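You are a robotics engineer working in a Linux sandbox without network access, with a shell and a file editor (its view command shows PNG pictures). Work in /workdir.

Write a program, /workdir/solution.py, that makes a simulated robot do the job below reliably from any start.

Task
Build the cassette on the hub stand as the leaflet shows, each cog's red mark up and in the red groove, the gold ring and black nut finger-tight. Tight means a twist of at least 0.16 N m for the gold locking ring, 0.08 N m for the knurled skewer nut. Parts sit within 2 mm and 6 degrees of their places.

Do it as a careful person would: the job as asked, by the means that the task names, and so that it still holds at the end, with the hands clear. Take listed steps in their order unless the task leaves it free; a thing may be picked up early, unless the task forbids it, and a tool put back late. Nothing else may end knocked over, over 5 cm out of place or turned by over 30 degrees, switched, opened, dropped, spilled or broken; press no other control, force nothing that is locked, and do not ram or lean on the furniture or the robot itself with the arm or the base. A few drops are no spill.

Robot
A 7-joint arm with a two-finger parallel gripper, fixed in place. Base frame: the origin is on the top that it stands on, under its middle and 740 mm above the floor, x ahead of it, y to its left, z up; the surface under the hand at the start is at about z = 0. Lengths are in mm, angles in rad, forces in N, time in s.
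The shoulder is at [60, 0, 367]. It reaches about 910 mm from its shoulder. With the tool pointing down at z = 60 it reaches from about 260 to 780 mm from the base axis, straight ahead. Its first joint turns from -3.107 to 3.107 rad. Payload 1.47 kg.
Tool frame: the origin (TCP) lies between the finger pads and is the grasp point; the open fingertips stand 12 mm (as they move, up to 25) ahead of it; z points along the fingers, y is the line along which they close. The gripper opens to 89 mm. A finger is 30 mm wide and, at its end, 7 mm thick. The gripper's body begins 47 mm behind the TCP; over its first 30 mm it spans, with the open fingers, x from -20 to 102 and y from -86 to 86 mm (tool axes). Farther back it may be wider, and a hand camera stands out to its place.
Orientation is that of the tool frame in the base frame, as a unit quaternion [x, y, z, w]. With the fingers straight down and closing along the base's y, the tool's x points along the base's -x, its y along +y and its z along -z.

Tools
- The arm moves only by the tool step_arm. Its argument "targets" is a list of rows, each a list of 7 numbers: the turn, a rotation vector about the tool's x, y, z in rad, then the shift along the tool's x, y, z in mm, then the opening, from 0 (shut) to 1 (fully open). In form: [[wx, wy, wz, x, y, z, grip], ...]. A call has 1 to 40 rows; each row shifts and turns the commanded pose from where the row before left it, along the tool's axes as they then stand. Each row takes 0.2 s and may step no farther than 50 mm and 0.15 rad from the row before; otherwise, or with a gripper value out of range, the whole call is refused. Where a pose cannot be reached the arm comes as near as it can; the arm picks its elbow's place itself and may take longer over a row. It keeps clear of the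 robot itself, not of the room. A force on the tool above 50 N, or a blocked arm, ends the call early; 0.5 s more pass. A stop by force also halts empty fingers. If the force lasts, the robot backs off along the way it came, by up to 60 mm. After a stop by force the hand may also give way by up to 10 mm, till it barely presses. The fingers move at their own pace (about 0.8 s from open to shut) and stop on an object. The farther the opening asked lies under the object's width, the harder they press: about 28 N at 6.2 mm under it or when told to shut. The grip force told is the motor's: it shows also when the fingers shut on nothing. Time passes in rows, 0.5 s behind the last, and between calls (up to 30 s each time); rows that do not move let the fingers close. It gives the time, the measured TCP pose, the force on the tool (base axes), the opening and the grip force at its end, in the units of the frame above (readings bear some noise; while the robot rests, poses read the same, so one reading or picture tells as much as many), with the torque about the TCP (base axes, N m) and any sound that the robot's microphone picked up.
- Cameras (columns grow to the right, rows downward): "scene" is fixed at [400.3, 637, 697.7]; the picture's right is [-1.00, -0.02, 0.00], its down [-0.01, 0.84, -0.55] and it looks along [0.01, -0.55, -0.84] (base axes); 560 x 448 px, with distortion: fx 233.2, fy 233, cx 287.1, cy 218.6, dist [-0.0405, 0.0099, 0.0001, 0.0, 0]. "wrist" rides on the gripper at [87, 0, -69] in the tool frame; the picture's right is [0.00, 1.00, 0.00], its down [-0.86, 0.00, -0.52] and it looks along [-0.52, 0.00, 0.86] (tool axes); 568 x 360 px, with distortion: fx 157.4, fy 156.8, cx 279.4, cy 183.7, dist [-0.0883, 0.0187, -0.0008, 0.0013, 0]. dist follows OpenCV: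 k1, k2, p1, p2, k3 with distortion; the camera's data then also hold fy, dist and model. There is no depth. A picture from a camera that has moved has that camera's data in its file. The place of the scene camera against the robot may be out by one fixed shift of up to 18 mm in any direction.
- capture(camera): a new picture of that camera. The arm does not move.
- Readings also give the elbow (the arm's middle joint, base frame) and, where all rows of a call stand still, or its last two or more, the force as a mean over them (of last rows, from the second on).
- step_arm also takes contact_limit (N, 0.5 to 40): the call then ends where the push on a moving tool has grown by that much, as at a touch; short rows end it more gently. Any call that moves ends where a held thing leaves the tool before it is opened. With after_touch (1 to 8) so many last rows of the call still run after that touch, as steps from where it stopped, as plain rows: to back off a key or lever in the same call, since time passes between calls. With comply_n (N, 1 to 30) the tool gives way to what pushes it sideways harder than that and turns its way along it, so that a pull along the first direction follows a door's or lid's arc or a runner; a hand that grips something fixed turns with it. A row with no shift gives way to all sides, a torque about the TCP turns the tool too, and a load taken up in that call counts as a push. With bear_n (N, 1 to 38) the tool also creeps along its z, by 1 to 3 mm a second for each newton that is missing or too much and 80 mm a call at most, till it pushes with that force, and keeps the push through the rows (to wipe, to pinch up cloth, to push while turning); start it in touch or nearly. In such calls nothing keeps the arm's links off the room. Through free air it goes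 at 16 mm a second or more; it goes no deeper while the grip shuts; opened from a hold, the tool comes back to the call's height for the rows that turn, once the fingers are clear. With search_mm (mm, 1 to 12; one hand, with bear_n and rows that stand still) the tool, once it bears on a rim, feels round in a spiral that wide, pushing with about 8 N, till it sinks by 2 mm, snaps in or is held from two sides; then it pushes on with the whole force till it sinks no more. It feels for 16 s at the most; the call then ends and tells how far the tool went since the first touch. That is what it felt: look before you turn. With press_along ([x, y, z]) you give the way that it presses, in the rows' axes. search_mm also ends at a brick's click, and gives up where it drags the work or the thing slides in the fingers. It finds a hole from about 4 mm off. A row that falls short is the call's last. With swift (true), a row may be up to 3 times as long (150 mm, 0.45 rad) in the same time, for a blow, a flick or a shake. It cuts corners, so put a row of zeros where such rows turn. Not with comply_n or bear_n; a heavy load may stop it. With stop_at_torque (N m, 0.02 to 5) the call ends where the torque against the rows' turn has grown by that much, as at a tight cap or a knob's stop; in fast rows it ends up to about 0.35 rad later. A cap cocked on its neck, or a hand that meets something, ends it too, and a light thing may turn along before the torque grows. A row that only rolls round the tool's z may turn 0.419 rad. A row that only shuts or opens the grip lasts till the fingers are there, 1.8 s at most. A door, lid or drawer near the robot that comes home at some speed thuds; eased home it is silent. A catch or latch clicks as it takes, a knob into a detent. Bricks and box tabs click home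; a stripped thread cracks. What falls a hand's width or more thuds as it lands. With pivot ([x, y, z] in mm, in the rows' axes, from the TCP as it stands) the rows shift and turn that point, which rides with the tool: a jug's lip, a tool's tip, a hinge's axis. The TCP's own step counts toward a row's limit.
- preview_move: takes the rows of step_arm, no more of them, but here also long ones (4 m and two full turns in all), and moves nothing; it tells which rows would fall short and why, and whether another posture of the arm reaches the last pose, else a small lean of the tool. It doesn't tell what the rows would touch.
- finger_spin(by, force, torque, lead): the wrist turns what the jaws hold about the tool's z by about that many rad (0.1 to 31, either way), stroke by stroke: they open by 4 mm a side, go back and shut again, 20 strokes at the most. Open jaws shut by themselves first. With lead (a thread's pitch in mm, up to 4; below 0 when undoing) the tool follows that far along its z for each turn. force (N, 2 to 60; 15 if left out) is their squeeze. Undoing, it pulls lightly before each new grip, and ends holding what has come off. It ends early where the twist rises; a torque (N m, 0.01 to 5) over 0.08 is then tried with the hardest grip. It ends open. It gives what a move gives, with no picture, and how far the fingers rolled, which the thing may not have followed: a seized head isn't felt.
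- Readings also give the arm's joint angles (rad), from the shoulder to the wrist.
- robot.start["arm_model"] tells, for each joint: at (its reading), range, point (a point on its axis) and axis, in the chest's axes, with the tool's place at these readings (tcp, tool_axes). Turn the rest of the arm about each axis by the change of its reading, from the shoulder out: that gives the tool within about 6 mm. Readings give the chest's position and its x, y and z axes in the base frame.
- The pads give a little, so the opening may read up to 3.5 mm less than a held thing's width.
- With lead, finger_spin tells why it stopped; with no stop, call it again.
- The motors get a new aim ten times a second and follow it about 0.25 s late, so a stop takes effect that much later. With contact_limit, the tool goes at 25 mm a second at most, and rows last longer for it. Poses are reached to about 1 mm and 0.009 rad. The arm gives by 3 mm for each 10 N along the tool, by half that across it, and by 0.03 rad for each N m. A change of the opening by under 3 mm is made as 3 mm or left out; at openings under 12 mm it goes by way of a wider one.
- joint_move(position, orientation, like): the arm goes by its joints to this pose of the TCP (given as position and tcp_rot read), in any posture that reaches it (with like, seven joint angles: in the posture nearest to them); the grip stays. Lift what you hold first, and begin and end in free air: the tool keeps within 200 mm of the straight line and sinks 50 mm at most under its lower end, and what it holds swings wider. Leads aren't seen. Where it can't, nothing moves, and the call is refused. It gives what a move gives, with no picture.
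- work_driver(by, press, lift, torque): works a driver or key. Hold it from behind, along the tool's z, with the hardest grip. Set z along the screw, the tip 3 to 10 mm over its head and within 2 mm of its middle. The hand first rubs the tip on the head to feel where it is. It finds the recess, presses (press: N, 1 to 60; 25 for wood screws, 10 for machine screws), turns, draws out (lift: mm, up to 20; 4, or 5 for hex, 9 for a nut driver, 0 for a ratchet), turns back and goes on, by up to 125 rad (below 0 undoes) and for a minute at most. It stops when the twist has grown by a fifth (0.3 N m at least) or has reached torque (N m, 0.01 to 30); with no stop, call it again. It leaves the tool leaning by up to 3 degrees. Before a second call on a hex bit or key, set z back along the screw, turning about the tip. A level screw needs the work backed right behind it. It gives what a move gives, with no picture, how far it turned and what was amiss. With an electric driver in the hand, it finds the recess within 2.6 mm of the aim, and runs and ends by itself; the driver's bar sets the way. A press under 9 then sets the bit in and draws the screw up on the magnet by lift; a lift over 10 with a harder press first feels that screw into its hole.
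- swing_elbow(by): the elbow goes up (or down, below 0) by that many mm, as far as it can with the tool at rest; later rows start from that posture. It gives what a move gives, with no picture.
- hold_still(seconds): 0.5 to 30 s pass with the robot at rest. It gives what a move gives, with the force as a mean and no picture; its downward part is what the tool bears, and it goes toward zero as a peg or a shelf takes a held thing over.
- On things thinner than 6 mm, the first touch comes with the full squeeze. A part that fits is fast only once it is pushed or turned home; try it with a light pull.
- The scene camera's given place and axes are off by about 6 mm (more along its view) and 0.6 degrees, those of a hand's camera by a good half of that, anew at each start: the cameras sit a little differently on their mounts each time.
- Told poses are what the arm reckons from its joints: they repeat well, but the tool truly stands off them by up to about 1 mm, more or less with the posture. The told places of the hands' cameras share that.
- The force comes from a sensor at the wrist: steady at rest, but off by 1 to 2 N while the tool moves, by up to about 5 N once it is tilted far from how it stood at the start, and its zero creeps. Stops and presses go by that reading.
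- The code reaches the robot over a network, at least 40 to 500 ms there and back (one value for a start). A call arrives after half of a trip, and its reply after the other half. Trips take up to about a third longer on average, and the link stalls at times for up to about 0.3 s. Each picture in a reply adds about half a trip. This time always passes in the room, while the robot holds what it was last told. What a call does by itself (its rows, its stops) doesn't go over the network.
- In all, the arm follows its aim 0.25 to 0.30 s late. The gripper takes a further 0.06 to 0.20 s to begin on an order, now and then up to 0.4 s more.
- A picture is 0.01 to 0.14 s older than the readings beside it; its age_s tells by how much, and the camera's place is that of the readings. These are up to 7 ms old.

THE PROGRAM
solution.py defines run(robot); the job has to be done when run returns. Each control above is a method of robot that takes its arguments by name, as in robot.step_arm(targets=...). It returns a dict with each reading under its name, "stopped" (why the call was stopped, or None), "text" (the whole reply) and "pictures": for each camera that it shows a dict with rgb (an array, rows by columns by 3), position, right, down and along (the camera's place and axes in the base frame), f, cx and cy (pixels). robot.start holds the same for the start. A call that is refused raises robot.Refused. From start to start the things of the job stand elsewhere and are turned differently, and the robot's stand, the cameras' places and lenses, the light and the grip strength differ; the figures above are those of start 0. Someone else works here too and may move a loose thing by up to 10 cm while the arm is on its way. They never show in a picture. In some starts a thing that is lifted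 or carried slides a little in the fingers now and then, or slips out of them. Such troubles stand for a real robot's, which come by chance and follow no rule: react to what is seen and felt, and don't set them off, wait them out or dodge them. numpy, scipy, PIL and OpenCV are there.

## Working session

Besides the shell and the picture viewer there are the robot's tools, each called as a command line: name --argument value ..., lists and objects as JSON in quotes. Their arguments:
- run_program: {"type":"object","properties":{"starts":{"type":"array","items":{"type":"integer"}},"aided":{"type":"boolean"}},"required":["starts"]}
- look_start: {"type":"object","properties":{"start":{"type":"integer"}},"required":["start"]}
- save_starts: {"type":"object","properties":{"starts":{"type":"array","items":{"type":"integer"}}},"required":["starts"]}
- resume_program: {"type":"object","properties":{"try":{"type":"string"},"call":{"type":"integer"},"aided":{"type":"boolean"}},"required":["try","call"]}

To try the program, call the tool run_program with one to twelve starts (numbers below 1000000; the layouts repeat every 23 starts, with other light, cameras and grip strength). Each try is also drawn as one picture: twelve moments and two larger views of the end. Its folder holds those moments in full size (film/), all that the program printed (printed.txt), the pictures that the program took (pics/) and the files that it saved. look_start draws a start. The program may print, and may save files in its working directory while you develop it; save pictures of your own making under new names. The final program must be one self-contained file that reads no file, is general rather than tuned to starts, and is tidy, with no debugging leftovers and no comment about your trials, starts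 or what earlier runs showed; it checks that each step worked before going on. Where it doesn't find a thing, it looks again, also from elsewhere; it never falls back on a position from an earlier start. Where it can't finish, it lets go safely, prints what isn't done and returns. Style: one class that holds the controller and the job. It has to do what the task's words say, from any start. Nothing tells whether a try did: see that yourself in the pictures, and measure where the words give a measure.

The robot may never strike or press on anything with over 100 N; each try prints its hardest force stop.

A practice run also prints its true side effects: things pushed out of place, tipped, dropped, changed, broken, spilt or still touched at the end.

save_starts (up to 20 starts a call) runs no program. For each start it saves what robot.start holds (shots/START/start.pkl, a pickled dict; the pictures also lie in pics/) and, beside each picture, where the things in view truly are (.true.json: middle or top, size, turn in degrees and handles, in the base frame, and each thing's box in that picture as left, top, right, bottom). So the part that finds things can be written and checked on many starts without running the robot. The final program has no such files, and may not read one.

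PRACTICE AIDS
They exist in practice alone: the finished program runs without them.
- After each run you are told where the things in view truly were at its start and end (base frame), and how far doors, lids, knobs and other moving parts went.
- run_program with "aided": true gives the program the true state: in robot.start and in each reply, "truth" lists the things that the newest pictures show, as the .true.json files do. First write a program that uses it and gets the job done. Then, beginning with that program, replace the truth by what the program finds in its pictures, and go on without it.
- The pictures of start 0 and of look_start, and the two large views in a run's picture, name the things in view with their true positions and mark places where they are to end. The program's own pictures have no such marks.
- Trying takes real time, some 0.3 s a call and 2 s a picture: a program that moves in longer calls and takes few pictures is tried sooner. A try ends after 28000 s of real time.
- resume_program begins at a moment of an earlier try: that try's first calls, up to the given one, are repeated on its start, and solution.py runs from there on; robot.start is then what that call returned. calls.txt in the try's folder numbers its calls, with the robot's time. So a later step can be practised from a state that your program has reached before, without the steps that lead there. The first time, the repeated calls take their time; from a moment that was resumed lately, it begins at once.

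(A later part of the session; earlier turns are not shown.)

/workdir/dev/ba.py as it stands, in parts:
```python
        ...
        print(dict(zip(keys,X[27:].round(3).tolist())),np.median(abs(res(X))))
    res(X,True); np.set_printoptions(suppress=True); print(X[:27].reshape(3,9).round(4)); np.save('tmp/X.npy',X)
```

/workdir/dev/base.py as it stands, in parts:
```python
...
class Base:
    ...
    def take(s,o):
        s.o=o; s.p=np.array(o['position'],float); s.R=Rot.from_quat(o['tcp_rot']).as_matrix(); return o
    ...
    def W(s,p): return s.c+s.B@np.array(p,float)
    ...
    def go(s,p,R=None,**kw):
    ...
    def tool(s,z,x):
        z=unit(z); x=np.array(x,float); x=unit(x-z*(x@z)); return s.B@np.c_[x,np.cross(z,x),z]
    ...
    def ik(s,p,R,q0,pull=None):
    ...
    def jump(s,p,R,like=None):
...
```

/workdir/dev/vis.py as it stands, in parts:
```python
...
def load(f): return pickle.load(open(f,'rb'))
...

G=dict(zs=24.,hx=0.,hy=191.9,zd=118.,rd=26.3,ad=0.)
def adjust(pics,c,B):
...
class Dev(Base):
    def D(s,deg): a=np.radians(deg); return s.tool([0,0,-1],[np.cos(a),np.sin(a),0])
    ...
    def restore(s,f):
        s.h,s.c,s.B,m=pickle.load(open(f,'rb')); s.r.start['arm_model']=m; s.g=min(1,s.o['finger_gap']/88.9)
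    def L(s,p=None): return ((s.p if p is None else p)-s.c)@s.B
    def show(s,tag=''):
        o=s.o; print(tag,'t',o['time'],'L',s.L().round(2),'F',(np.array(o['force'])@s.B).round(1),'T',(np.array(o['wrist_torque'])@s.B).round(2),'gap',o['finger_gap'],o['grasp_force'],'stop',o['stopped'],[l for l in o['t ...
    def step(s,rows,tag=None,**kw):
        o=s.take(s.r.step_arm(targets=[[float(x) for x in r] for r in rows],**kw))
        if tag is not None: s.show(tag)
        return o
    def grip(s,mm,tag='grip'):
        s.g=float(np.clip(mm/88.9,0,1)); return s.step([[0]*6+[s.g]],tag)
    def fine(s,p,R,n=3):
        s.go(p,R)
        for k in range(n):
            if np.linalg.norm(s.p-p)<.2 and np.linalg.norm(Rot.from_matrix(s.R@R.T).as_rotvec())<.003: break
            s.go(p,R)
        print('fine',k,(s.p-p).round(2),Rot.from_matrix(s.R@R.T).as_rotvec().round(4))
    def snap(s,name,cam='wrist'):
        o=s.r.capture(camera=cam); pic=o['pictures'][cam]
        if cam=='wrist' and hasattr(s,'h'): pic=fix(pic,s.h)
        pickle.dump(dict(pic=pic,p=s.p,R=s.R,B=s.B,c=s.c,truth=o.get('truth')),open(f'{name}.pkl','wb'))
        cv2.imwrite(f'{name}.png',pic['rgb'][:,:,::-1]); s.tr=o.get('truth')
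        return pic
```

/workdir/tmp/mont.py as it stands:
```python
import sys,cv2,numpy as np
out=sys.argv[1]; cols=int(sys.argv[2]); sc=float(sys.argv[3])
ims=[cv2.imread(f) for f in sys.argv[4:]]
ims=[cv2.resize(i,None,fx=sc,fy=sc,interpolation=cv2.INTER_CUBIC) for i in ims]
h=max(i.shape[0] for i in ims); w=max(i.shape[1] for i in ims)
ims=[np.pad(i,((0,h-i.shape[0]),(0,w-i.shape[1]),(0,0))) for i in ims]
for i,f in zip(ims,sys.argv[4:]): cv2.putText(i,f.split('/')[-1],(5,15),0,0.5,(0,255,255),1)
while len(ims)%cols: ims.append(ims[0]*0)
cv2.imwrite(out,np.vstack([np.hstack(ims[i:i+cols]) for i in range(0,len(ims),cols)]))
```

run_program --starts '[10]' --aided true

```text
start 10: the program ran to its end; ended at 64 s after 62 calls; force stops 0; side effects: none; picture: runs/010_start10/film.png
truly, at the start (base frame, mm): cog spacer middle [328.0, -63.0, 24.0], turned 3.0 degrees; thirty two tooth cog middle [753.0, 213.0, 78.0], turned -177.0 degrees; cog spacer middle [406.0, -59.0, 24.0], turned 3.0 degrees; twenty eight tooth cog middle [343.0, 190.0, 70.0], turned -177.0 degrees; cog spacer middle [484.0, -54.0, 24.0], turned 3.0 degrees; twenty four tooth cog middle [755.0, 166.0, 62.0], turned -177.0 degrees; cog spacer middle [562.0, -50.0, 24.0], turned 3.0 degrees; twenty one tooth cog middle [346.0, 143.0, 56.0], turned -177.0 degrees; cog spacer middle [640.0, -46.0, 24.0], turned 3.0 degrees; eighteen tooth cog middle [348.0, 96.0, 50.0], turned -177.0 degrees; cog spacer middle [717.0, -41.0, 24.0], turned 3.0 degrees; sixteen tooth cog middle [758.0, 119.0, 46.0], turned -177.0 degrees; cog spacer middle [795.0, -37.0, 24.0], turned 3.0 degrees; fourteen tooth cog middle [757.0, 41.0, 21.0], turned -22.0 degrees; twelve tooth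 cog middle [358.0, 19.0, 22.0], turned 43.0 degrees; gold locking ring middle [463.0, 15.0, 25.0], turned 3.0 degrees
truly, at the end (base frame, mm): cog spacer middle [328.0, -63.0, 24.0], turned 3.0 degrees; thirty two tooth cog middle [753.0, 213.0, 78.0], turned -177.0 degrees; cog spacer middle [406.0, -59.0, 24.0], turned 3.0 degrees; twenty eight tooth cog middle [343.0, 190.0, 70.0], turned -177.0 degrees; cog spacer middle [484.0, -54.0, 24.0], turned 3.0 degrees; twenty four tooth cog middle [755.0, 166.0, 62.0], turned -177.0 degrees; cog spacer middle [562.0, -50.0, 24.0], turned 3.0 degrees; twenty one tooth cog middle [346.0, 143.0, 56.0], turned -177.0 degrees; cog spacer middle [640.0, -46.0, 24.0], turned 3.0 degrees; eighteen tooth cog middle [348.0, 96.0, 50.0], turned -177.0 degrees; cog spacer middle [717.0, -41.0, 24.0], turned 3.0 degrees; sixteen tooth cog middle [758.0, 119.0, 46.0], turned -177.0 degrees; cog spacer middle [795.0, -37.0, 24.0], turned 3.0 degrees; fourteen tooth cog middle [757.0, 41.0, 21.0], turned -22.0 degrees; twelve tooth cog middle [358.0, 19.0, 22.0], turned 43.0 degrees; gold locking ring middle [463.0, 15.0, 25.0], turned 3.0 degrees
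, 0.06]', "joints allow a turn about the tool's z of: [2.269, -5.236]"]
g45 t 44.1 L [ -0.45  70.28 109.6 ] F [-0.2 -0.3  0.1] T [ 0.05 -0.04  0.01] gap 44.8 0.0 stop None ['mean force: [-0.11, -0.27, 0.02]', "joints allow a turn about the tool's z of: [2.269, -5.236]"]
g30 t 45.4 L [ -0.45  70.28 109.6 ] F [-0.3 -0.3  0.1] T [ 0.04 -0.04  0.  ] gap 30.0 0.1 stop None ['mean force: [-0.14, -0.28, 0.02]', "joints allow a turn about the tool's z of: [2.269, -5.236]"]
g15 t 46.5 L [ -0.45  70.28 109.5 ] F [-0.2 -0.1  0.1] T [ 0.02 -0.03  0.  ] gap 14.8 0.0 stop None ['mean force: [-0.17, -0.28, 0.03]', "joints allow a turn about the tool's z of: [2.269, -5.236]"]
g10 t 47.5 L [ -0.45  70.28 109.5 ] F [-0.  -0.3  0. ] T [ 0.05 -0.01  0.  ] gap 9.6 0.0 stop None ['mean force: [-0.14, -0.31, -0.02]', "joints allow a turn about the tool's z of: [2.269, -5.236]"]
g6 t 48.8 L [ -0.55  70.29 109.5 ] F [-0.5 -0.3  0.1] T [ 0.06 -0.07  0.  ] gap 5.6 0.1 stop None ['mean force: [-0.14, -0.3, -0.05]', "joints allow a turn about the tool's z of: [2.269, -5.236]"]
g3 t 50.2 L [ -0.55  70.29 109.4 ] F [-0.  -0.3  0.1] T [0.05 0.01 0.01] gap 2.4 0.0 stop None ['mean force: [-0.13, -0.3, 0.0]', "joints allow a turn about the tool's z of: [2.269, -5.236]"]
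g0 t 51.5 L [ -0.55  70.29 109.4 ] F [-0.  -0.4 -0.2] T [ 0.06 -0.01  0.01] gap 0.0 17.6 stop None ['mean force: [-0.1, -0.26, 0.0]', "joints allow a turn about the tool's z of: [2.269, -5.236]"]
g4 t 53.1 L [ -0.55  70.29 109.4 ] F [-0.  -0.2  0.1] T [ 0.02 -0.    0.  ] gap 4.0 0.0 stop None ['mean force: [-0.1, -0.23, 0.02]', "joints allow a turn about the tool's z of: [2.269, -5.236]"]
g7 t 54.4 L [ -0.55  70.29 109.3 ] F [-0.  -0.2 -0.2] T [ 0.02 -0.    0.01] gap 8.0 0.0 stop None ['mean force: [-0.09, -0.26, -0.03]', "joints allow a turn about the tool's z of: [2.269, -5.236]"]
g10 t 55.8 L [ -0.55  70.29 109.3 ] F [-0.2 -0.3 -0.1] T [ 0.06 -0.02  0.  ] gap 10.0 0.0 stop None ['mean force: [-0.09, -0.24, -0.05]', "joints allow a turn about the tool's z of: [2.269, -5.236]"]
g14 t 57.1 L [ -0.55  70.29 109.2 ] F [-0.1 -0.2  0. ] T [ 0.04 -0.02  0.  ] gap 14.0 0.1 stop None ['mean force: [-0.04, -0.26, -0.05]', "joints allow a turn about the tool's z of: [2.269, -5.236]"]
g55 t 58.5 L [ -0.54  70.38 109.2 ] F [-0.1 -0.4  0.1] T [ 0.05 -0.02  0.01] gap 55.2 0.1 stop None ['mean force: [-0.04, -0.27, -0.03]', "joints allow a turn about the tool's z of: [2.269, -5.236]"]
fine 2 [-0.83 -0.55 -0.9 ] [-0.0021  0.0019  0.0021]
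```

```bash
cd /workdir; d=$(ls -d runs/* | tail -1); head -c 4500 $d/printed.txt; tail -3 $d/calls.txt
```

```text
jump [553.4  99.8 240. ] -> [553.1  99.6 239.6] q [ 0.2   0.21 -0.    2.04 -0.    0.89  1.71] 0.0 [0.22, 0.211, -0.023, 2.042, 0.007, 0.888, 1.709] None
cal [-0.3198, -0.5248, -4.5844, -0.0018, -0.0002, -0.0052, 561.8302, -50.3537, 0.0539] 0.09976556056169272
a t 20.8 L [ -0.47  69.88 109.9 ] F [-0.2 -0.1 -0.4] T [ 0.01 -0.02  0.  ] gap 88.8 0.1 stop None ["joints allow a turn about the tool's z of: [2.269, -5.236]"]
taken dict_keys(['stopped', 'text', 'taken', 'truth', 'pictures'])
x0 t 22.2 L [ -0.44  70.38 109.9 ] F [-0.2 -0.4  0.2] T [ 0.05 -0.02  0.  ] gap 88.8 0.0 stop None ['mean force: [-0.2, -0.24, 0.31]', "joints allow a turn about the tool's z of: [2.269, -5.236]"]
x0 t 22.9 L [ -0.44  70.38 109.9 ] F [-0.2 -0.2  0.3] T [ 0.03 -0.02  0.  ] gap 88.8 0.1 stop None ['mean force: [-0.17, -0.26, 0.32]', "joints allow a turn about the tool's z of: [2.269, -5.236]"]
x0.2 t 23.7 L [ -0.44  70.38 109.9 ] F [-0.1 -0.3  0.3] T [ 0.05 -0.01 -0.01] gap 88.8 0.1 stop None ["joints allow a turn about the tool's z of: [2.269, -5.236]"]
x0.2 t 24.5 L [ -0.44  70.38 109.9 ] F [-0.2 -0.3  0.1] T [ 0.05 -0.03  0.  ] gap 88.8 0.0 stop None ["joints allow a turn about the tool's z of: [2.269, -5.236]"]
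x0.2 t 25.3 L [ -0.44  70.38 109.9 ] F [-0.1 -0.2  0.3] T [ 0.03 -0.    0.  ] gap 88.8 0.0 stop None ["joints allow a turn about the tool's z of: [2.269, -5.236]"]
x0.2 t 26.1 L [ -0.21  69.17 110.2 ] F [-0.  -0.5  0.4] T [ 0.07 -0.    0.  ] gap 88.8 0.1 stop None ["joints allow a turn about the tool's z of: [2.269, -5.236]"]
x0.2 t 26.8 L [ -0.2   69.27 110.1 ] F [-0.3 -0.2  0.2] T [ 0.03 -0.04  0.  ] gap 88.8 0.1 stop None ["joints allow a turn about the tool's z of: [2.269, -5.236]"]
x-0.2 t 27.6 L [ -0.2   69.27 110.2 ] F [-0.1 -0.3  0.2] T [ 0.04 -0.01  0.01] gap 88.8 0.0 stop None ["joints allow a turn about the tool's z of: [2.269, -5.236]"]
x-0.2 t 28.4 L [ -0.2   69.27 110.2 ] F [-0.  -0.3  0.3] T [ 0.04 -0.    0.  ] gap 88.8 0.0 stop None ["joints allow a turn about the tool's z of: [2.269, -5.236]"]
x-0.2 t 29.1 L [ -0.54  70.48 109.9 ] F [-0.  -0.4  0.2] T [ 0.06 -0.01  0.01] gap 88.8 0.1 stop None ["joints allow a turn about the tool's z of: [2.269, -5.236]"]
x-0.2 t 29.9 L [ -0.54  70.38 109.9 ] F [-0.  -0.3  0. ] T [ 0.05 -0.    0.01] gap 88.8 0.1 stop None ["joints allow a turn about the tool's z of: [2.269, -5.236]"]
x-0.2 t 30.7 L [ -0.54  70.38 109.9 ] F [ 0.1 -0.2  0.3] T [0.03 0.01 0.01] gap 88.8 0.1 stop None ["joints allow a turn about the tool's z of: [2.269, -5.236]"]
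x1 t 31.5 L [ -0.4   69.28 109.9 ] F [-0.  -0.3  0. ] T [0.05 0.01 0.  ] gap 88.8 0.1 stop None ["joints allow a turn about the tool's z of: [2.269, -5.236]"]
x-1 t 32.2 L [ -0.35  70.27 109.7 ] F [-0.  -0.6  0.1] T [ 0.09 -0.01  0.  ] gap 88.8 0.0 stop None ["joints allow a turn about the tool's z of: [2.269, -5.236]"]
x3 t 33.0 L [ -0.23  66.86 109.8 ] F [-0.4  0.1 -0.2] T [-0.01 -0.05  0.  ] gap 88.8 0.2 stop None ["joints allow a turn about the tool's z of: [2.269, -5.236]"]
x-3 t 33.8 L [ -0.44  70.48 109.7 ] F [-0.2 -0.1  0.2] T [ 0.02 -0.03  0.  ] gap 88.8 0.0 stop None ["joints allow a turn about the tool's z of: [2.269, -5.236]"]
x0 t 34.6 L [ -0.45  70.28 109.8 ] F [-0.2 -0.3  0.1] T [ 0.05 -0.03  0.  ] gap 88.8 0.0 stop None ['mean force: [-0.1, -0.18, 0.07]', "joints allow a turn about the tool's z of: [2.269, -5.236]"]
0.002 [0.726, -0.688, 0.003, 0.002] [0.408, 0.487, -0.365, 2.126, 0.3, 0.574, 1.347]
0.002 [0.726, -0.688, 0.003, 0.002] [0.408, 0.487, -0.365, 2.126, 0.3, 0.574, 1.347]
0.002 [0.726, -0.688, 0.003, 0.002] [0.408, 0.487, -0.365, 2.126, 0.3, 0.574, 1.347]
0.002 [0.726, -0.688, 0.003, 0.002] [0.408, 0.487, -0.365, 2.126, 0.3, 0.574, 1.347]
-0.002 [0.726, -0.688, 0.003, 0.002] [0.408, 0.487, -0.365, 2.126, 0.3, 0.574, 1.347]
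-0.002 [0.726, -0.688, 0.003, 0.002] [0.408, 0.487, -0.365, 2.126, 0.3, 0.574, 1.347]
-0.002 [0.726, -0.688, 0.003, 0.002] [0.408, 0.487, -0.365, 2.126, 0.3, 0.574, 1.347]
-0.002 [0.726, -0.688, 0.003, 0.002] [0.408, 0.487, -0.365, 2.126, 0.3, 0.574, 1.347]
g70 t 41.9 L [ -0.45  70.28 109.7 ] F [-0.3 -0.2 -0.2] T [ 0.03 -0.06  0.  ] gap 70.0 0.1 stop None ['mean force: [-0.12, -0.29, 0.02]', "joints allow a turn about the tool's z of: [2.269, -5.236]"]
g55 t 43.1 L [ -0.45  70.28 109.6 ] F [-0.3 -0.3  0. ] T [ 0.04 -0.04  0.  ] gap 54.8 0.0 stop None ['mean force: [-0.1, -0.3, 0.06]', "joints allow a turn about the tool's z of: [2.269, -5.236]"]
g45 t 44.1 L [ -0.45  70.28 109.6 ] F [-0.2 -0.3  060 62.2 s step_arm
61 63.0 s step_arm
62 63.8 s step_arm
```

```bash
cd /workdir; python3 - <<'E'
s=open('dev/vis.py').read()
s=s.replace("'chest position','chest axes')])","'chest position','chest axes',\"joints allow a turn about the tool's z of\")])")
s+='''
    def touch(s,d,lim=3,tag='touch',st=2.):
        v=s.R.T@np.array(d,float); n=int(np.ceil(np.linalg.norm(v)/st))
        return s.step([[0,0,0,*(v/n),s.g]]*n,tag,contact_limit=lim)
    def hold(s,tag='hold'):
        s.take(s.r.hold_still(seconds=.6)); s.show(tag)
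    def tru(s,name):
        for t in s.tr or []:
            if name in t['name']: print('  truth',t['name'],s.L(np.array(t['centre'])).round(1),round(t['yaw']-np.degrees(s.h[8]),1),t['tilt'],t['foot_top_z'])
'''
open('dev/vis.py','w').write(s)
E
cp runs/010_start10/state.pkl tmp/st10.pkl
cat > dev/e1.py <<'E'
def run(robot):
    s=Dev(robot); s.restore('/workdir/tmp/st10.pkl')
    s.go(s.W([0,-100,100]),s.D(0))
    for g in (89,62,41,20,2):
        s.go(s.W([0,-80,36])); s.grip(g,None); s.touch([0,0,-30],tag=f'table {g}'); s.hold()
    s.go(s.W([0,-80,70])); s.go(s.W([60,60,70]));s.go(s.W([60,60,45])); s.touch([0,0,-30],tag='board')
    s.go(s.W([60,60,80])); s.grip(54,None)
    s.go(s.W([0,0,80]),s.D(0)); s.snap('p0')
    s.go(s.W([0,0,55])); s.fine(s.W([0,0,42]),s.D(0),1); s.show(); s.snap('p1')
    s.grip(36); s.hold(); s.snap('p2')
    s.go(s.W([0,0,70])); s.show(); s.snap('p3'); s.tru('spacer')
    s.go(s.W([0,0,230])); s.go(s.W([0,191.9,230])); s.snap('p4')
    s.fine(s.W([0,191.9,186]),s.D(0),1); s.show(); s.snap('p5')
    s.touch([0,0,-22],3,st=1); s.hold(); s.snap('p6')
E
cat dev/base.py dev/vis.py dev/e1.py > solution.py; head -20 runs/010_start10/calls.txt | tail -6
```

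```text
15 20.8 s capture
16 21.4 s capture
17 22.2 s step_arm
18 22.9 s step_arm
19 23.7 s step_arm
20 24.5 s step_arm
```

resume_program --try "runs/010_start10" --call 17 --aided true

```text
start 10: the program ran to its end; ended at 78 s after 47 calls; force stops 0; side effects: cog spacer is still touched; picture: runs/011_start10/film.png
truly, at the start (base frame, mm): cog spacer middle [328.0, -63.0, 24.0], turned 3.0 degrees; thirty two tooth cog middle [753.0, 213.0, 78.0], turned -177.0 degrees; cog spacer middle [406.0, -59.0, 24.0], turned 3.0 degrees; twenty eight tooth cog middle [343.0, 190.0, 70.0], turned -177.0 degrees; cog spacer middle [484.0, -54.0, 24.0], turned 3.0 degrees; twenty four tooth cog middle [755.0, 166.0, 62.0], turned -177.0 degrees; cog spacer middle [562.0, -50.0, 24.0], turned 3.0 degrees; twenty one tooth cog middle [346.0, 143.0, 56.0], turned -177.0 degrees; cog spacer middle [640.0, -46.0, 24.0], turned 3.0 degrees; eighteen tooth cog middle [348.0, 96.0, 50.0], turned -177.0 degrees; cog spacer middle [717.0, -41.0, 24.0], turned 3.0 degrees; sixteen tooth cog middle [758.0, 119.0, 46.0], turned -177.0 degrees; cog spacer middle [795.0, -37.0, 24.0], turned 3.0 degrees; fourteen tooth cog middle [757.0, 41.0, 21.0], turned -22.0 degrees; twelve tooth cog middle [358.0, 19.0, 22.0], turned 43.0 degrees; gold locking ring middle [463.0, 15.0, 25.0], turned 3.0 degrees
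truly, at the end (base frame, mm): cog spacer middle [328.0, -63.0, 24.0], turned 3.0 degrees; thirty two tooth cog middle [753.0, 213.0, 78.0], turned -177.0 degrees; cog spacer middle [406.0, -59.0, 24.0], turned 3.0 degrees; twenty eight tooth cog middle [343.0, 190.0, 70.0], turned -177.0 degrees; cog spacer middle [484.0, -54.0, 24.0], turned 3.0 degrees; twenty four tooth cog middle [755.0, 166.0, 62.0], turned -177.0 degrees; cog spacer middle [551.0, 142.0, 144.0], turned 3.0 degrees; twenty one tooth cog middle [346.0, 143.0, 56.0], turned -177.0 degrees; cog spacer middle [640.0, -46.0, 24.0], turned 3.0 degrees; eighteen tooth cog middle [348.0, 96.0, 50.0], turned -177.0 degrees; cog spacer middle [717.0, -41.0, 24.0], turned 3.0 degrees; sixteen tooth cog middle [758.0, 119.0, 46.0], turned -177.0 degrees; cog spacer middle [795.0, -37.0, 24.0], turned 3.0 degrees; fourteen tooth cog middle [757.0, 41.0, 21.0], turned -22.0 degrees; twelve tooth cog middle [358.0, 19.0, 22.0], turned 43.0 degrees; gold locking ring middle [463.0, 15.0, 25.0], turned 3.0 degrees
ded pose now lies on the row's line, as far along as the tool got"]
hold t 47.2 L [  0.87 -79.81  25.5 ] F [-0.  -0.5  0.3] T [ 0.08 -0.    0.  ] gap 20.0 0.0 stop None ['mean force: [0.16, -0.24, 0.4]']
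table 2 t 51.3 L [ -0.26 -80.35  24.9 ] F [ 0.1 -0.   0.3] T [0.01 0.01 0.  ] gap 2.0 0.1 stop stopped in row 8: the force on the tool changed by as much as was asked; the commanded pose now lies on the row's line, as far along as the tool got ["stopped in row 8: the force on the tool changed by as much as was asked; the commanded pose now lies on the row's line, as far along as the tool got"]
hold t 52.5 L [ -0.36 -80.44  25.  ] F [-0.  -0.1  0.5] T [ 0.02 -0.02  0.  ] gap 2.0 0.0 stop None ['mean force: [0.12, -0.02, 0.29]']
board t 57.5 L [60.   60.31 37.  ] F [-0.  -0.1  0.2] T [ 0.03 -0.    0.01] gap 2.0 0.0 stop stopped in row 6: the force on the tool changed by as much as was asked; the commanded pose now lies on the row's line, as far along as the tool got ["stopped in row 6: the force on the tool changed by as much as was asked; the commanded pose now lies on the row's line, as far along as the tool got"]
fine 0 [0.37 0.25 0.5 ] [-0.0001  0.002   0.0021]
 t 63.4 L [ 0.38  0.23 42.5 ] F [-0.2  0.   0. ] T [ 0.01 -0.04  0.  ] gap 54.4 0.1 stop None []
grip t 65.3 L [ 0.37 -0.07 42.6 ] F [-0.1 -0.4  0. ] T [ 0.14 -0.01 -0.01] gap 41.2 21.6 stop None ['mean force: [-0.07, -0.39, 0.2]']
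hold t 66.4 L [ 0.37 -0.07 42.5 ] F [-0.1 -0.4  0. ] T [0.16 0.01 0.01] gap 41.2 21.7 stop None ['mean force: [-0.02, -0.31, 0.08]']
 t 67.4 L [-0.64 -0.21 69.7 ] F [-0.1 -0.3 -0.3] T [ 0.04 -0.    0.01] gap 41.2 20.5 stop None []
  truth cog spacer [-234.2   -0.    24. ] -0.1 0 [22.0, 25.0]
  truth cog spacer [-156.1   -0.2   24. ] -0.1 0 [22.0, 25.0]
  truth cog spacer [-77.9   0.6  24. ] -0.1 0 [22.0, 25.0]
  truth cog spacer [-0.8  0.4 50. ] -0.1 0 [49.0, 52.0]
  truth cog spacer [78.3  0.1 24. ] -0.1 0 [22.0, 25.0]
  truth cog spacer [155.4   1.   24. ] -0.1 0 [22.0, 25.0]
  truth cog spacer [233.6   0.8  24. ] -0.1 0 [22.0, 25.0]
fine 0 [ 0.1  -0.37 -0.4 ] [ 0.0002 -0.008   0.0001]
 t 72.1 L [8.0000e-02 1.9153e+02 1.8560e+02] F [ 0.1  0.2 -0.1] T [-0.02  0.02 -0.01] gap 41.2 20.4 stop None []
touch t 77.2 L [-1.0000e-02  1.9163e+02  1.6370e+02] F [-0.1 -0.1  0.1] T [ 0.03 -0.01  0.01] gap 41.2 20.5 stop None []
hold t 78.3 L [-1.0000e-02  1.9163e+02  1.6390e+02] F [-0.1 -0.2  0. ] T [ 0.04 -0.02  0.01] gap 41.2 20.3 stop None ['mean force: [-0.12, -0.23, -0.04]']
```

```bash
cd /workdir; grep -E "^hold" runs/011_start10/printed.txt | cut -c1-90 | head -5; python3 - <<'E'
s=open('dev/vis.py').read()
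s=s.replace("'stop',o['stopped'],","").replace("[l for l in","[l[:150].replace('the force on the tool changed by as much as was asked; the commanded pose now lies on the row','') for l in")
s=s.replace("G=dict(zs=24.,hx=0.,hy=191.9","np.set_printoptions(suppress=True)\nG=dict(zs=24.,hx=0.,hy=191.9")
open('dev/vis.py','w').write(s)
E
cd runs/011_start10;  python3 ../../tmp/mont.py ../../tmp/v.png 3 1.1 p[0-6].png; tail -8 calls.txt
```

```text
hold t 30.5 L [ -0.31 -79.54  24.5 ] F [0.  0.  0.5] T [ 0.04 -0.    0.  ] gap 88.8 0.0 st
hold t 36.4 L [  0.24 -80.48  20.8 ] F [ 0.1 -0.4  0.7] T [0.07 0.01 0.  ] gap 62.0 0.1 st
hold t 41.9 L [ -0.82 -79.62  24.4 ] F [-0.  -0.4  0.2] T [0.08 0.01 0.01] gap 40.8 0.1 st
hold t 47.2 L [  0.87 -79.81  25.5 ] F [-0.  -0.5  0.3] T [ 0.08 -0.    0.  ] gap 20.0 0.0
hold t 52.5 L [ -0.36 -80.44  25.  ] F [-0.  -0.1  0.5] T [ 0.02 -0.02  0.  ] gap 2.0 0.0 
57 70.5 s step_arm
58 70.5 s capture
59 71.3 s step_arm
60 72.1 s step_arm
61 72.2 s capture
62 77.2 s step_arm
63 78.3 s hold_still
64 78.4 s capture
```

View /workdir/tmp/v.png

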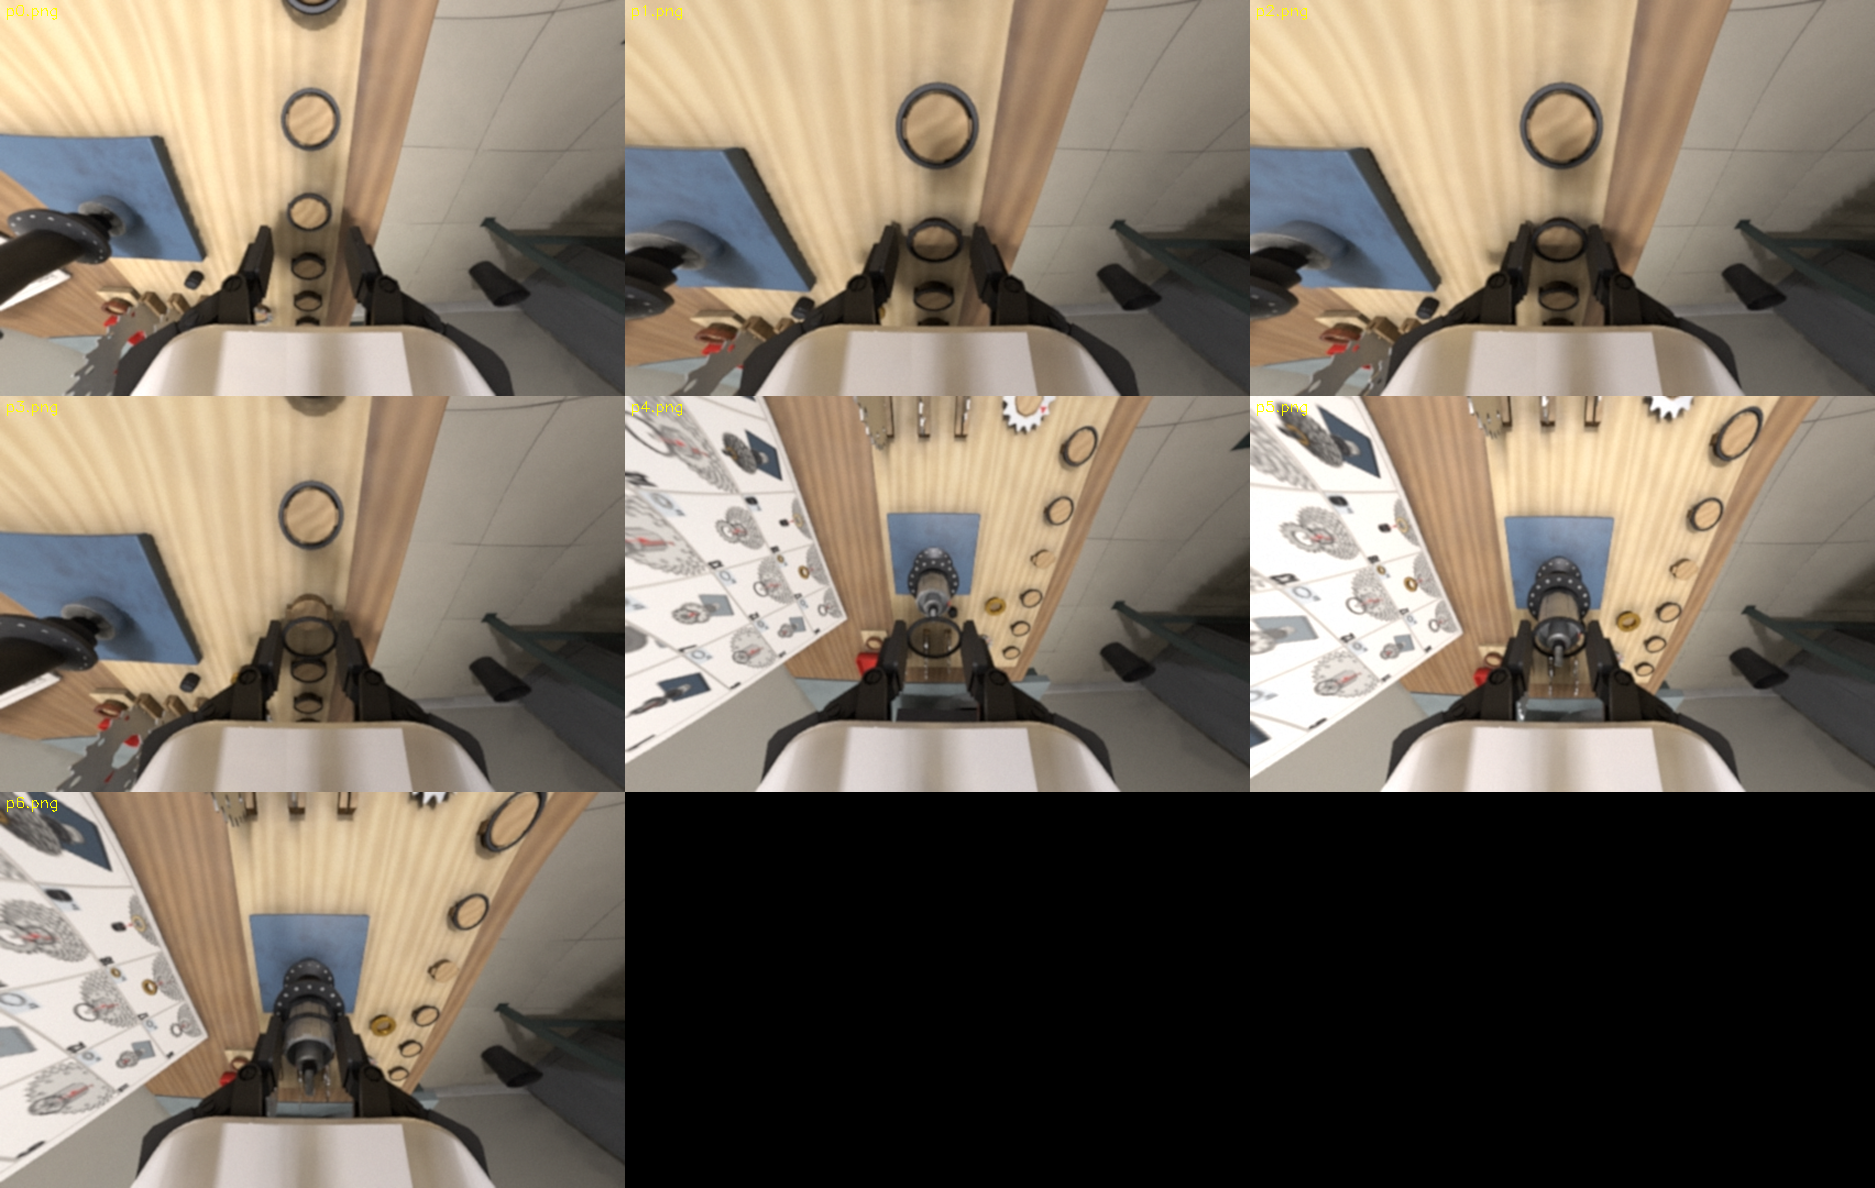

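```bash
cd /workdir; cat > dev/e1.py <<'E'
def run(robot):
    s=Dev(robot); s.restore('/workdir/tmp/st10.pkl'); s.g=36/88.9
    def rel(d,tag,**k): s.step([[0,0,0,*(s.R.T@s.B@np.array(d,float)),s.g],[0]*6+[s.g],[0]*6+[s.g]],tag,**k)
    for ax in ([1,0,0],[0,1,0]):
        ax=np.array(ax)
        for d in (.7,.7,.7,-2.1,-.7,-.7,-.7,2.1): rel(ax*d,f'{ax*d}')
    for off in (3,-3,1.6,-1.6,1,-1):
        s.go(s.W([0,191.9,186])); s.go(s.W([off,191.9,185])); s.show('off')
        s.touch([0,0,-14],4,st=1); s.hold()
    s.go(s.W([0,191.9,186])); s.go(s.W([0,191.9,165])); s.touch([0,0,-30],3,st=1); s.snap('q0'); s.tru('spacer')
    s.grip(54); s.snap('q1'); s.go(s.W([0,191.9,230])); s.snap('q2');s.tru('spacer')
E
cat dev/base.py dev/vis.py dev/e1.py > solution.py
```

```text
(no output)
```

resume_program --try "runs/011_start10" --call 63 --aided true

```text
start 10: the program ran to its end; ended at 139 s after 48 calls; force stops 0; side effects: none; picture: runs/012_start10/film.png
truly, at the start (base frame, mm): cog spacer middle [328.0, -63.0, 24.0], turned 3.0 degrees; thirty two tooth cog middle [753.0, 213.0, 78.0], turned -177.0 degrees; cog spacer middle [406.0, -59.0, 24.0], turned 3.0 degrees; twenty eight tooth cog middle [343.0, 190.0, 70.0], turned -177.0 degrees; cog spacer middle [484.0, -54.0, 24.0], turned 3.0 degrees; twenty four tooth cog middle [755.0, 166.0, 62.0], turned -177.0 degrees; cog spacer middle [562.0, -50.0, 24.0], turned 3.0 degrees; twenty one tooth cog middle [346.0, 143.0, 56.0], turned -177.0 degrees; cog spacer middle [640.0, -46.0, 24.0], turned 3.0 degrees; eighteen tooth cog middle [348.0, 96.0, 50.0], turned -177.0 degrees; cog spacer middle [717.0, -41.0, 24.0], turned 3.0 degrees; sixteen tooth cog middle [758.0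, 119.0, 46.0], turned -177.0 degrees; cog spacer middle [795.0, -37.0, 24.0], turned 3.0 degrees; fourteen tooth cog middle [757.0, 41.0, 21.0], turned -22.0 degrees; twelve tooth cog middle [358.0, 19.0, 22.0], turned 43.0 degrees; gold locking ring middle [463.0, 15.0, 25.0], turned 3.0 degrees
truly, at the end (base frame, mm): cog spacer middle [328.0, -63.0, 24.0], turned 3.0 degrees; thirty two tooth cog middle [753.0, 213.0, 78.0], turned -177.0 degrees; cog spacer middle [406.0, -59.0, 24.0], turned 3.0 degrees; twenty eight tooth cog middle [343.0, 190.0, 70.0], turned -177.0 degrees; cog spacer middle [484.0, -54.0, 24.0], turned 3.0 degrees; twenty four tooth cog middle [755.0, 166.0, 62.0], turned -177.0 degrees; cog spacer middle [554.0, 142.0, 158.0], turned 3.0 degrees; twenty one tooth cog middle [346.0, 143.0, 56.0], turned -177.0 degrees; cog spacer middle [640.0, -46.0, 24.0], turned 3.0 degrees; eighteen tooth cog middle [348.0, 96.0, 50.0], turned -177.0 degrees; cog spacer middle [717.0, -41.0, 24.0], turned 3.0 degrees; sixteen tooth cog middle [758.0, 119.0, 46.0], turned -177.0 degrees; cog spacer middle [795.0, -37.0, 24.0], turned 3.0 degrees; fourteen tooth cog middle [757.0, 41.0, 21.0], turned -22.0 degrees; twelve tooth cog middle [358.0, 19.0, 22.0], turned 43.0 degrees; gold locking ring middle [463.0, 15.0, 25.0], turned 3.0 degrees
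0.04 0.02 0.01] gap 41.2 20.3 []
touch t 112.9 L [  1.82 192.13 179.5 ] F [-0.1  0.   0.2] T [ 0.01 -0.    0.01] gap 41.2 20.6 ["stopped in row 9: 's line, as far along as the tool got"]
hold t 114.1 L [  2.02 192.22 179.9 ] F [-0.  -0.2  0.2] T [0.04 0.01 0.01] gap 41.2 20.3 ['mean force: [-0.11, -0.09, 0.22]']
off t 115.6 L [ -0.39 191.95 185.  ] F [ 3.8 -0.6 -0.4] T [ 0.05 -0.13 -0.02] gap 41.2 20.1 []
touch t 119.0 L [ -1.49 192.01 170.3 ] F [1.  0.  0.5] T [0.02 0.03 0.  ] gap 41.2 20.0 []
hold t 120.1 L [ -1.49 192.01 170.4 ] F [ 0.2 -0.2  0.1] T [ 0.04 -0.02  0.01] gap 41.2 20.4 ['mean force: [0.57, -0.05, 0.1]']
off t 121.7 L [  1.13 192.27 185.  ] F [-0.6 -0.2  0.3] T [ 0.03 -0.08  0.01] gap 41.2 20.6 []
touch t 124.3 L [  0.92 192.18 178.6 ] F [ 0.1 -0.3  0. ] T [0.05 0.02 0.  ] gap 41.2 20.7 ["stopped in row 11: 's line, as far along as the tool got"]
hold t 125.5 L [  1.02 192.18 178.9 ] F [-0.  -0.2  0.2] T [0.03 0.01 0.01] gap 41.2 20.1 ['mean force: [-0.03, -0.28, 0.12]']
off t 127.0 L [ -0.49 191.96 185.2 ] F [1.3 0.1 0.5] T [ 0.05 -0.06 -0.01] gap 41.2 20.5 []
touch t 130.0 L [ -0.59 191.96 177.  ] F [-0.2 -0.5  0.5] T [ 0.1  -0.06  0.  ] gap 41.2 20.6 ["stopped in row 12: 's line, as far along as the tool got"]
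hold t 131.1 L [ -0.59 191.96 177.  ] F [-0.2 -0.4  0.1] T [ 0.08 -0.02  0.01] gap 41.2 19.6 ['mean force: [-0.12, -0.36, 0.32]']
touch t 136.7 L [  4.34 192.4  157.  ] F [ 0.2  0.2 -0.5] T [-0.03 -0.04  0.  ] gap 40.8 18.9 ["stopped in row 17: 's line, as far along as the tool got"]
  truth cog spacer [-234.2   -0.    24. ] -0.1 0 [22.0, 25.0]
  truth cog spacer [-156.1   -0.2   24. ] -0.1 0 [22.0, 25.0]
  truth cog spacer [-77.9   0.6  24. ] -0.1 0 [22.0, 25.0]
  truth cog spacer [  2.5 192.5 158. ] -0.1 34 [145.0, 172.0]
  truth cog spacer [78.3  0.1 24. ] -0.1 0 [22.0, 25.0]
  truth cog spacer [155.4   1.   24. ] -0.1 0 [22.0, 25.0]
  truth cog spacer [233.6   0.8  24. ] -0.1 0 [22.0, 25.0]
grip t 137.8 L [  4.34 192.4  157.1 ] F [-0.1  0.1 -0.3] T [-0.   -0.01  0.01] gap 53.6 0.0 ['mean force: [-0.14, 0.1, -0.11]']
  truth cog spacer [-234.2   -0.    24. ] -0.1 0 [22.0, 25.0]
  truth cog spacer [-156.1   -0.2   24. ] -0.1 0 [22.0, 25.0]
  truth cog spacer [-77.9   0.6  24. ] -0.1 0 [22.0, 25.0]
  truth cog spacer [  2.5 192.5 158. ] -0.1 34 [144.0, 171.0]
  truth cog spacer [78.3  0.1 24. ] -0.1 0 [22.0, 25.0]
  truth cog spacer [155.4   1.   24. ] -0.1 0 [22.0, 25.0]
  truth cog spacer [233.6   0.8  24. ] -0.1 0 [22.0, 25.0]
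```

```bash
cd /workdir; d=$(ls -d runs/* | tail -1); grep -v -e "0. *24. \]" $d/printed.txt | sed -e 's/ T \[.*mean force/ /' -e 's/ T \[.*gap/ gap/' | cut -c1-130 | head -30; tail -1 $d/calls.txt
```

```text
[0.7 0.  0. ] t 79.5 L [  0.09 191.73 163.8 ] F [-0.1 -0.3  0. ] : [-0.1, -0.24, -0.05]']
[0.7 0.  0. ] t 80.7 L [  0.6 191.9 163.5] F [-1.7  0.1  0. ] : [-1.41, -0.07, -0.1]']
[0.7 0.  0. ] t 81.8 L [  0.61 192.   163.4 ] F [-3.3 -0.2  0.6] : [-3.14, -0.3, 0.54]']
[-2.1 -0.  -0. ] t 83.0 L [  0.19 191.72 164.  ] F [-0.  -0.1  0.1] : [-0.29, -0.12, -0.14]']
[-0.7 -0.  -0. ] t 84.2 L [ -0.21 191.74 164.1 ] F [ 1.7  0.1 -0.2] : [1.4, 0.11, -0.24]']
[-0.7 -0.  -0. ] t 85.4 L [ -0.21 191.74 164.1 ] F [ 3.4  0.4 -0.8] : [3.22, 0.51, -0.76]']
[-0.7 -0.  -0. ] t 86.5 L [ -0.51 191.66 164.1 ] F [ 5.2  0.6 -1.6] : [5.12, 0.87, -1.51]']
[2.1 0.  0. ] t 87.7 L [ -0.49 191.96 163.2 ] F [ 0.9  0.5 -0.4] : [1.34, 0.51, -0.38]']
[0.  0.7 0. ] t 88.9 L [ -0.49 191.96 163.5 ] F [-0.1  0.1 -0.7] : [0.21, 0.18, -0.39]']
[0.  0.7 0. ] t 90.1 L [ -0.27 192.45 163.5 ] F [ 0.4 -1.9 -0.3] : [0.48, -1.26, -0.23]']
[0.  0.7 0. ] t 91.2 L [ -0.27 192.45 163.5 ] F [ 0.2 -2.4  0. ] : [0.43, -2.56, 0.02]']
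[-0.  -2.1 -0. ] t 92.4 L [ -0.3  191.75 163.4 ] F [ 0.   0.4 -0.4] : [-0.11, -0.02, -0.23]']
[-0.  -0.7 -0. ] t 93.6 L [ -0.21 191.64 163.5 ] F [-0.1  0.8 -0.4] : [-0.21, 0.72, -0.32]']
[-0.  -0.7 -0. ] t 94.8 L [ -0.21 191.64 163.4 ] F [-0.3  2.6 -0.6] : [-0.36, 2.55, -0.41]']
[-0.  -0.7 -0. ] t 95.9 L [ -0.12 191.54 163.4 ] F [ 0.1  3.9 -0.7] : [-0.33, 3.9, -0.55]']
[0.  2.1 0. ] t 97.1 L [ -0.01 191.63 163.4 ] F [-0.1  0.8  0. ] : [-0.3, 1.17, -0.11]']
off t 98.7 L [  3.57 192.94 185.3 ] F [-0.  -0.3 -0.1] gap 41.2 20.5 []
touch t 101.4 L [  3.54 192.44 178.6 ] F [-0.1 -0.1  0. ] gap 41.2 21.1 ["stopped in row 11: 's line, as far along as the tool got
hold t 102.5 L [  3.84 192.53 178.9 ] F [-0.1  0.   0.2] : [-0.16, -0.05, 0.06]']
off t 104.1 L [ -0.69 192.07 185.6 ] F [ 8.5  1.3 -2.4] gap 41.2 20.6 []
touch t 107.8 L [ -1.39 192.01 175.8 ] F [ 0.3 -0.4 -0.3] gap 41.2 20.5 ["stopped in row 15: 's line, as far along as the tool got
hold t 109.0 L [ -1.39 192.01 175.7 ] F [ 0.1 -0.4 -0.2] : [0.08, -0.13, -0.18]']
off t 110.5 L [  1.61 191.95 185.3 ] F [ 0.1 -0.2 -0.4] gap 41.2 20.3 []
touch t 112.9 L [  1.82 192.13 179.5 ] F [-0.1  0.   0.2] gap 41.2 20.6 ["stopped in row 9: 's line, as far along as the tool got"
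hold t 114.1 L [  2.02 192.22 179.9 ] F [-0.  -0.2  0.2] : [-0.11, -0.09, 0.22]']
off t 115.6 L [ -0.39 191.95 185.  ] F [ 3.8 -0.6 -0.4] gap 41.2 20.1 []
touch t 119.0 L [ -1.49 192.01 170.3 ] F [1.  0.  0.5] gap 41.2 20.0 []
hold t 120.1 L [ -1.49 192.01 170.4 ] F [ 0.2 -0.2  0.1] : [0.57, -0.05, 0.1]']
off t 121.7 L [  1.13 192.27 185.  ] F [-0.6 -0.2  0.3] gap 41.2 20.6 []
touch t 124.3 L [  0.92 192.18 178.6 ] F [ 0.1 -0.3  0. ] gap 41.2 20.7 ["stopped in row 11: 's line, as far along as the tool got
111 139.0 s capture
```

```bash
cd /workdir
python3 - <<'E'
import json
for n in ('thirty','twenty eight','twenty four','twenty one','eighteen','sixteen'):
    print(n,{tuple(t['foot_top_z']) for i in range(23) for t in json.load(open(f'shots/{i}/pics/000_scene.true.json'))['things'] if t['name'].startswith(n)})
E
cat > dev/e1.py <<'E'
def run(robot):
    s=Dev(robot); s.restore('/workdir/tmp/st10.pkl')
    T=s.tool([0,0.5,-0.86],[0,-1,0]); T2=s.tool([0,0.25,-0.97],[0,-1,0])
    s.go(s.W([0,60,230])); s.jump(s.W([205,160,230]),T)
    for k,p in enumerate([(205,230,180),(205,190,150),(205,150,110)]): s.go(s.W(p),T); s.snap(f'r{k}')
    s.go(s.W([205,100,230])); s.jump(s.W([-205,160,240]),T2)
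    for k,p in enumerate([(-205,230,175),(-205,190,150),(-205,150,115)]): s.go(s.W(p),T2); s.snap(f'l{k}')
    s.go(s.W([-205,150,260]))
    ph=np.radians(10); R=s.tool([np.sin(ph),0,-np.cos(ph)],[1,0,0]); C=s.W([205,252,78.5])
    s.jump(C-R[:,2]*150,R); s.grip(24); s.snap('p0')
    s.go(C-R[:,2]*100,R); s.snap('p1')
    s.fine(C-R[:,2]*50,R,1); s.show(); s.snap('p2')
    s.grip(0); s.hold(); s.snap('p3'); pickle.dump((s.R.T@(C-s.p),s.R.T@s.B),open('held.pkl','wb'))
    s.go(s.p+[0,0,40],step=10); s.hold();s.snap('p4'); s.tru('thirty')
    s.go(s.p+[0,0,170]); s.go(s.W([60,100,350]))
    R2=s.tool([-np.sin(ph),np.cos(ph),0],[-1,0,0]); P=s.W([0,191.9,240])-R2[:,2]*50
    for like in ([-.3,.5,0,1.8,1.5,1.5,-1],[-.3,.5,0,1.8,1.5,1.5,2],[-.3,.5,0,1.8,-1.5,-1.5,0]):
        q,e=s.ik(P,R2,like); print(q.round(2),e)
    s.jump(P,R2,like=[-.3,.5,0,1.8,1.5,1.5,-1]); s.hold(); s.snap('p5'); s.snap('s0','scene'); s.tru('thirty')
    s.go(P-[0,0,75],R2); s.hold(); s.snap('p6'); s.snap('s1','scene'); s.tru('thirty')
E
cat dev/base.py dev/vis.py dev/e1.py > solution.py
```

```text
thirty {(6.0, 150.0)}
twenty eight {(7.0, 133.0)}
twenty four {(8.0, 117.0)}
twenty one {(8.0, 104.0)}
eighteen {(9.0, 92.0)}
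sixteen {(9.0, 83.0)}
```

resume_program --try "runs/010_start10" --call 17 --aided true

```text
start 10: the program crashed; ended at 56 s after 34 calls; force stops 0; side effects: cog is still touched; picture: runs/013_start10/film.png
truly, at the start (base frame, mm): cog spacer middle [328.0, -63.0, 24.0], turned 3.0 degrees; thirty two tooth cog middle [753.0, 213.0, 78.0], turned -177.0 degrees; cog spacer middle [406.0, -59.0, 24.0], turned 3.0 degrees; twenty eight tooth cog middle [343.0, 190.0, 70.0], turned -177.0 degrees; cog spacer middle [484.0, -54.0, 24.0], turned 3.0 degrees; twenty four tooth cog middle [755.0, 166.0, 62.0], turned -177.0 degrees; cog spacer middle [562.0, -50.0, 24.0], turned 3.0 degrees; twenty one tooth cog middle [346.0, 143.0, 56.0], turned -177.0 degrees; cog spacer middle [640.0, -46.0, 24.0], turned 3.0 degrees; eighteen tooth cog middle [348.0, 96.0, 50.0], turned -177.0 degrees; cog spacer middle [717.0, -41.0, 24.0], turned 3.0 degrees; sixteen tooth cog middle [758.0, 119.0, 46.0], turned -177.0 degrees; cog spacer middle [795.0, -37.0, 24.0], turned 3.0 degrees; fourteen tooth cog middle [757.0, 41.0, 21.0], turned -22.0 degrees; twelve tooth cog middle [358.0, 19.0, 22.0], turned 43.0 degrees; gold locking ring middle [463.0, 15.0, 25.0], turned 3.0 degrees
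truly, at the end (base frame, mm): cog spacer middle [328.0, -63.0, 24.0], turned 3.0 degrees; thirty two tooth cog middle [624.0, 53.0, 301.0], turned -177.0 degrees; cog spacer middle [406.0, -59.0, 24.0], turned 3.0 degrees; twenty eight tooth cog middle [343.0, 190.0, 70.0], turned -177.0 degrees; cog spacer middle [484.0, -54.0, 24.0], turned 3.0 degrees; twenty four tooth cog middle [755.0, 166.0, 62.0], turned -177.0 degrees; cog spacer middle [562.0, -50.0, 24.0], turned 3.0 degrees; twenty one tooth cog middle [346.0, 143.0, 56.0], turned -177.0 degrees; cog spacer middle [640.0, -46.0, 24.0], turned 3.0 degrees; eighteen tooth cog middle [348.0, 96.0, 50.0], turned -177.0 degrees; cog spacer middle [717.0, -41.0, 24.0], turned 3.0 degrees; sixteen tooth cog middle [758.0, 119.0, 46.0], turned -177.0 degrees; cog spacer middle [795.0, -37.0, 24.0], turned 3.0 degrees; fourteen tooth cog middle [757.0, 41.0, 21.0], turned -22.0 degrees; twelve tooth cog middle [358.0, 19.0, 22.0], turned 43.0 degrees; gold locking ring middle [463.0, 15.0, 25.0], turned 3.0 degrees
jump [757.9 120.5 230. ] -> [758.5 120.1 230.8] q [-0.1   1.04  0.25  0.83  0.32  1.31  1.46] 0.0 [-0.098, 1.056, 0.251, 0.806, 0.316, 1.325, 1.463] None
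jump [348.5  98.4 240. ] -> [348.6  98.2 240.1] q [ 0.35 -0.48 -0.18  2.78  0.23  0.81  1.56] 0.0 [0.323, -0.48, -0.141, 2.78, 0.25, 0.819, 1.543] None
jump [727.  210.9 226.2] -> [727.1 211.2 226.3] q [ 0.33  0.77 -0.02  1.26 -0.04  0.94  0.28] 0.0 [0.312, 0.773, 0.009, 1.258, -0.063, 0.942, 0.295] None
grip t 44.5 L [179.11 252.27 226.2 ] F [ 0.4 -0.5 -0.5] T [0.07 0.05 0.01] gap 23.6 0.1 ['mean force: [0.29, -0.61, -0.41]']
fine 0 [ 0.21  0.05 -0.04] [-0.0011  0.0062  0.0023]
 t 47.4 L [196.53 252.04 127.7 ] F [-0.1 -0.4 -0.3] T [ 0.05 -0.02  0.02] gap 23.6 0.1 []
grip t 48.9 L [196.12 251.86 127.5 ] F [ 0.3 -0.6  0.1] T [0.09 0.01 0.02] gap 1.6 19.0 ['mean force: [0.29, -0.44, -0.11]']
hold t 50.0 L [196.12 251.86 127.5 ] F [ 0.4 -0.6  0. ] T [0.1  0.01 0.02] gap 1.6 18.9 ['mean force: [0.39, -0.43, 0.05]']
hold t 52.6 L [196.1  251.46 167.4 ] F [ 0.2 -0.5 -2. ] T [0.07 0.03 0.02] gap 1.6 18.6 ['mean force: [0.09, -0.47, -1.9]']
  truth thirty two tooth cog [205.  251.7 118. ] -180.1 90 [46.0, 190.0]
[-1.22  2.01  1.64  1.64 -0.48  1.42 -3.  ] 16.683977015872532
[-0.3   0.88 -0.    1.56  1.15  1.9   2.2 ] 2.451561481481944e-13
[-0.23  1.71  0.06  0.26 -1.85 -1.61 -0.45] 122.8268790634152
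Traceback (most recent call last):
  File "solution.py", line 238, in run
    s.jump(P,R2,like=[-.3,.5,0,1.8,1.5,1.5,-1]); s.hold(); s.snap('p5'); s.snap('s0','scene'); s.tru('thirty')
    ~~~~~~^^^^^^^^^^^^^^^^^^^^^^^^^^^^^^^^^^^^^
  File "solution.py", line 78, in jump
    o=s.take(s.r.joint_move(position=[float(x) for x in p],orientation=[float(x) for x in Rot.from_matrix(R).as_quat()],like=[float(x) for x in q]))
             ~~~~~~~~~~~~~~^^^^^^^^^^^^^^^^^^^^^^^^^^^^^^^^^^^^^^^^^^^^^^^^^^^^^^^^^^^^^^^^^^^^^^^^^^^^^^^^^^^^^^^^^^^^^^^^^^^^^^^^^^^^^^^^^^^^^^^^
Refused: it found no way there; nothing moved
```

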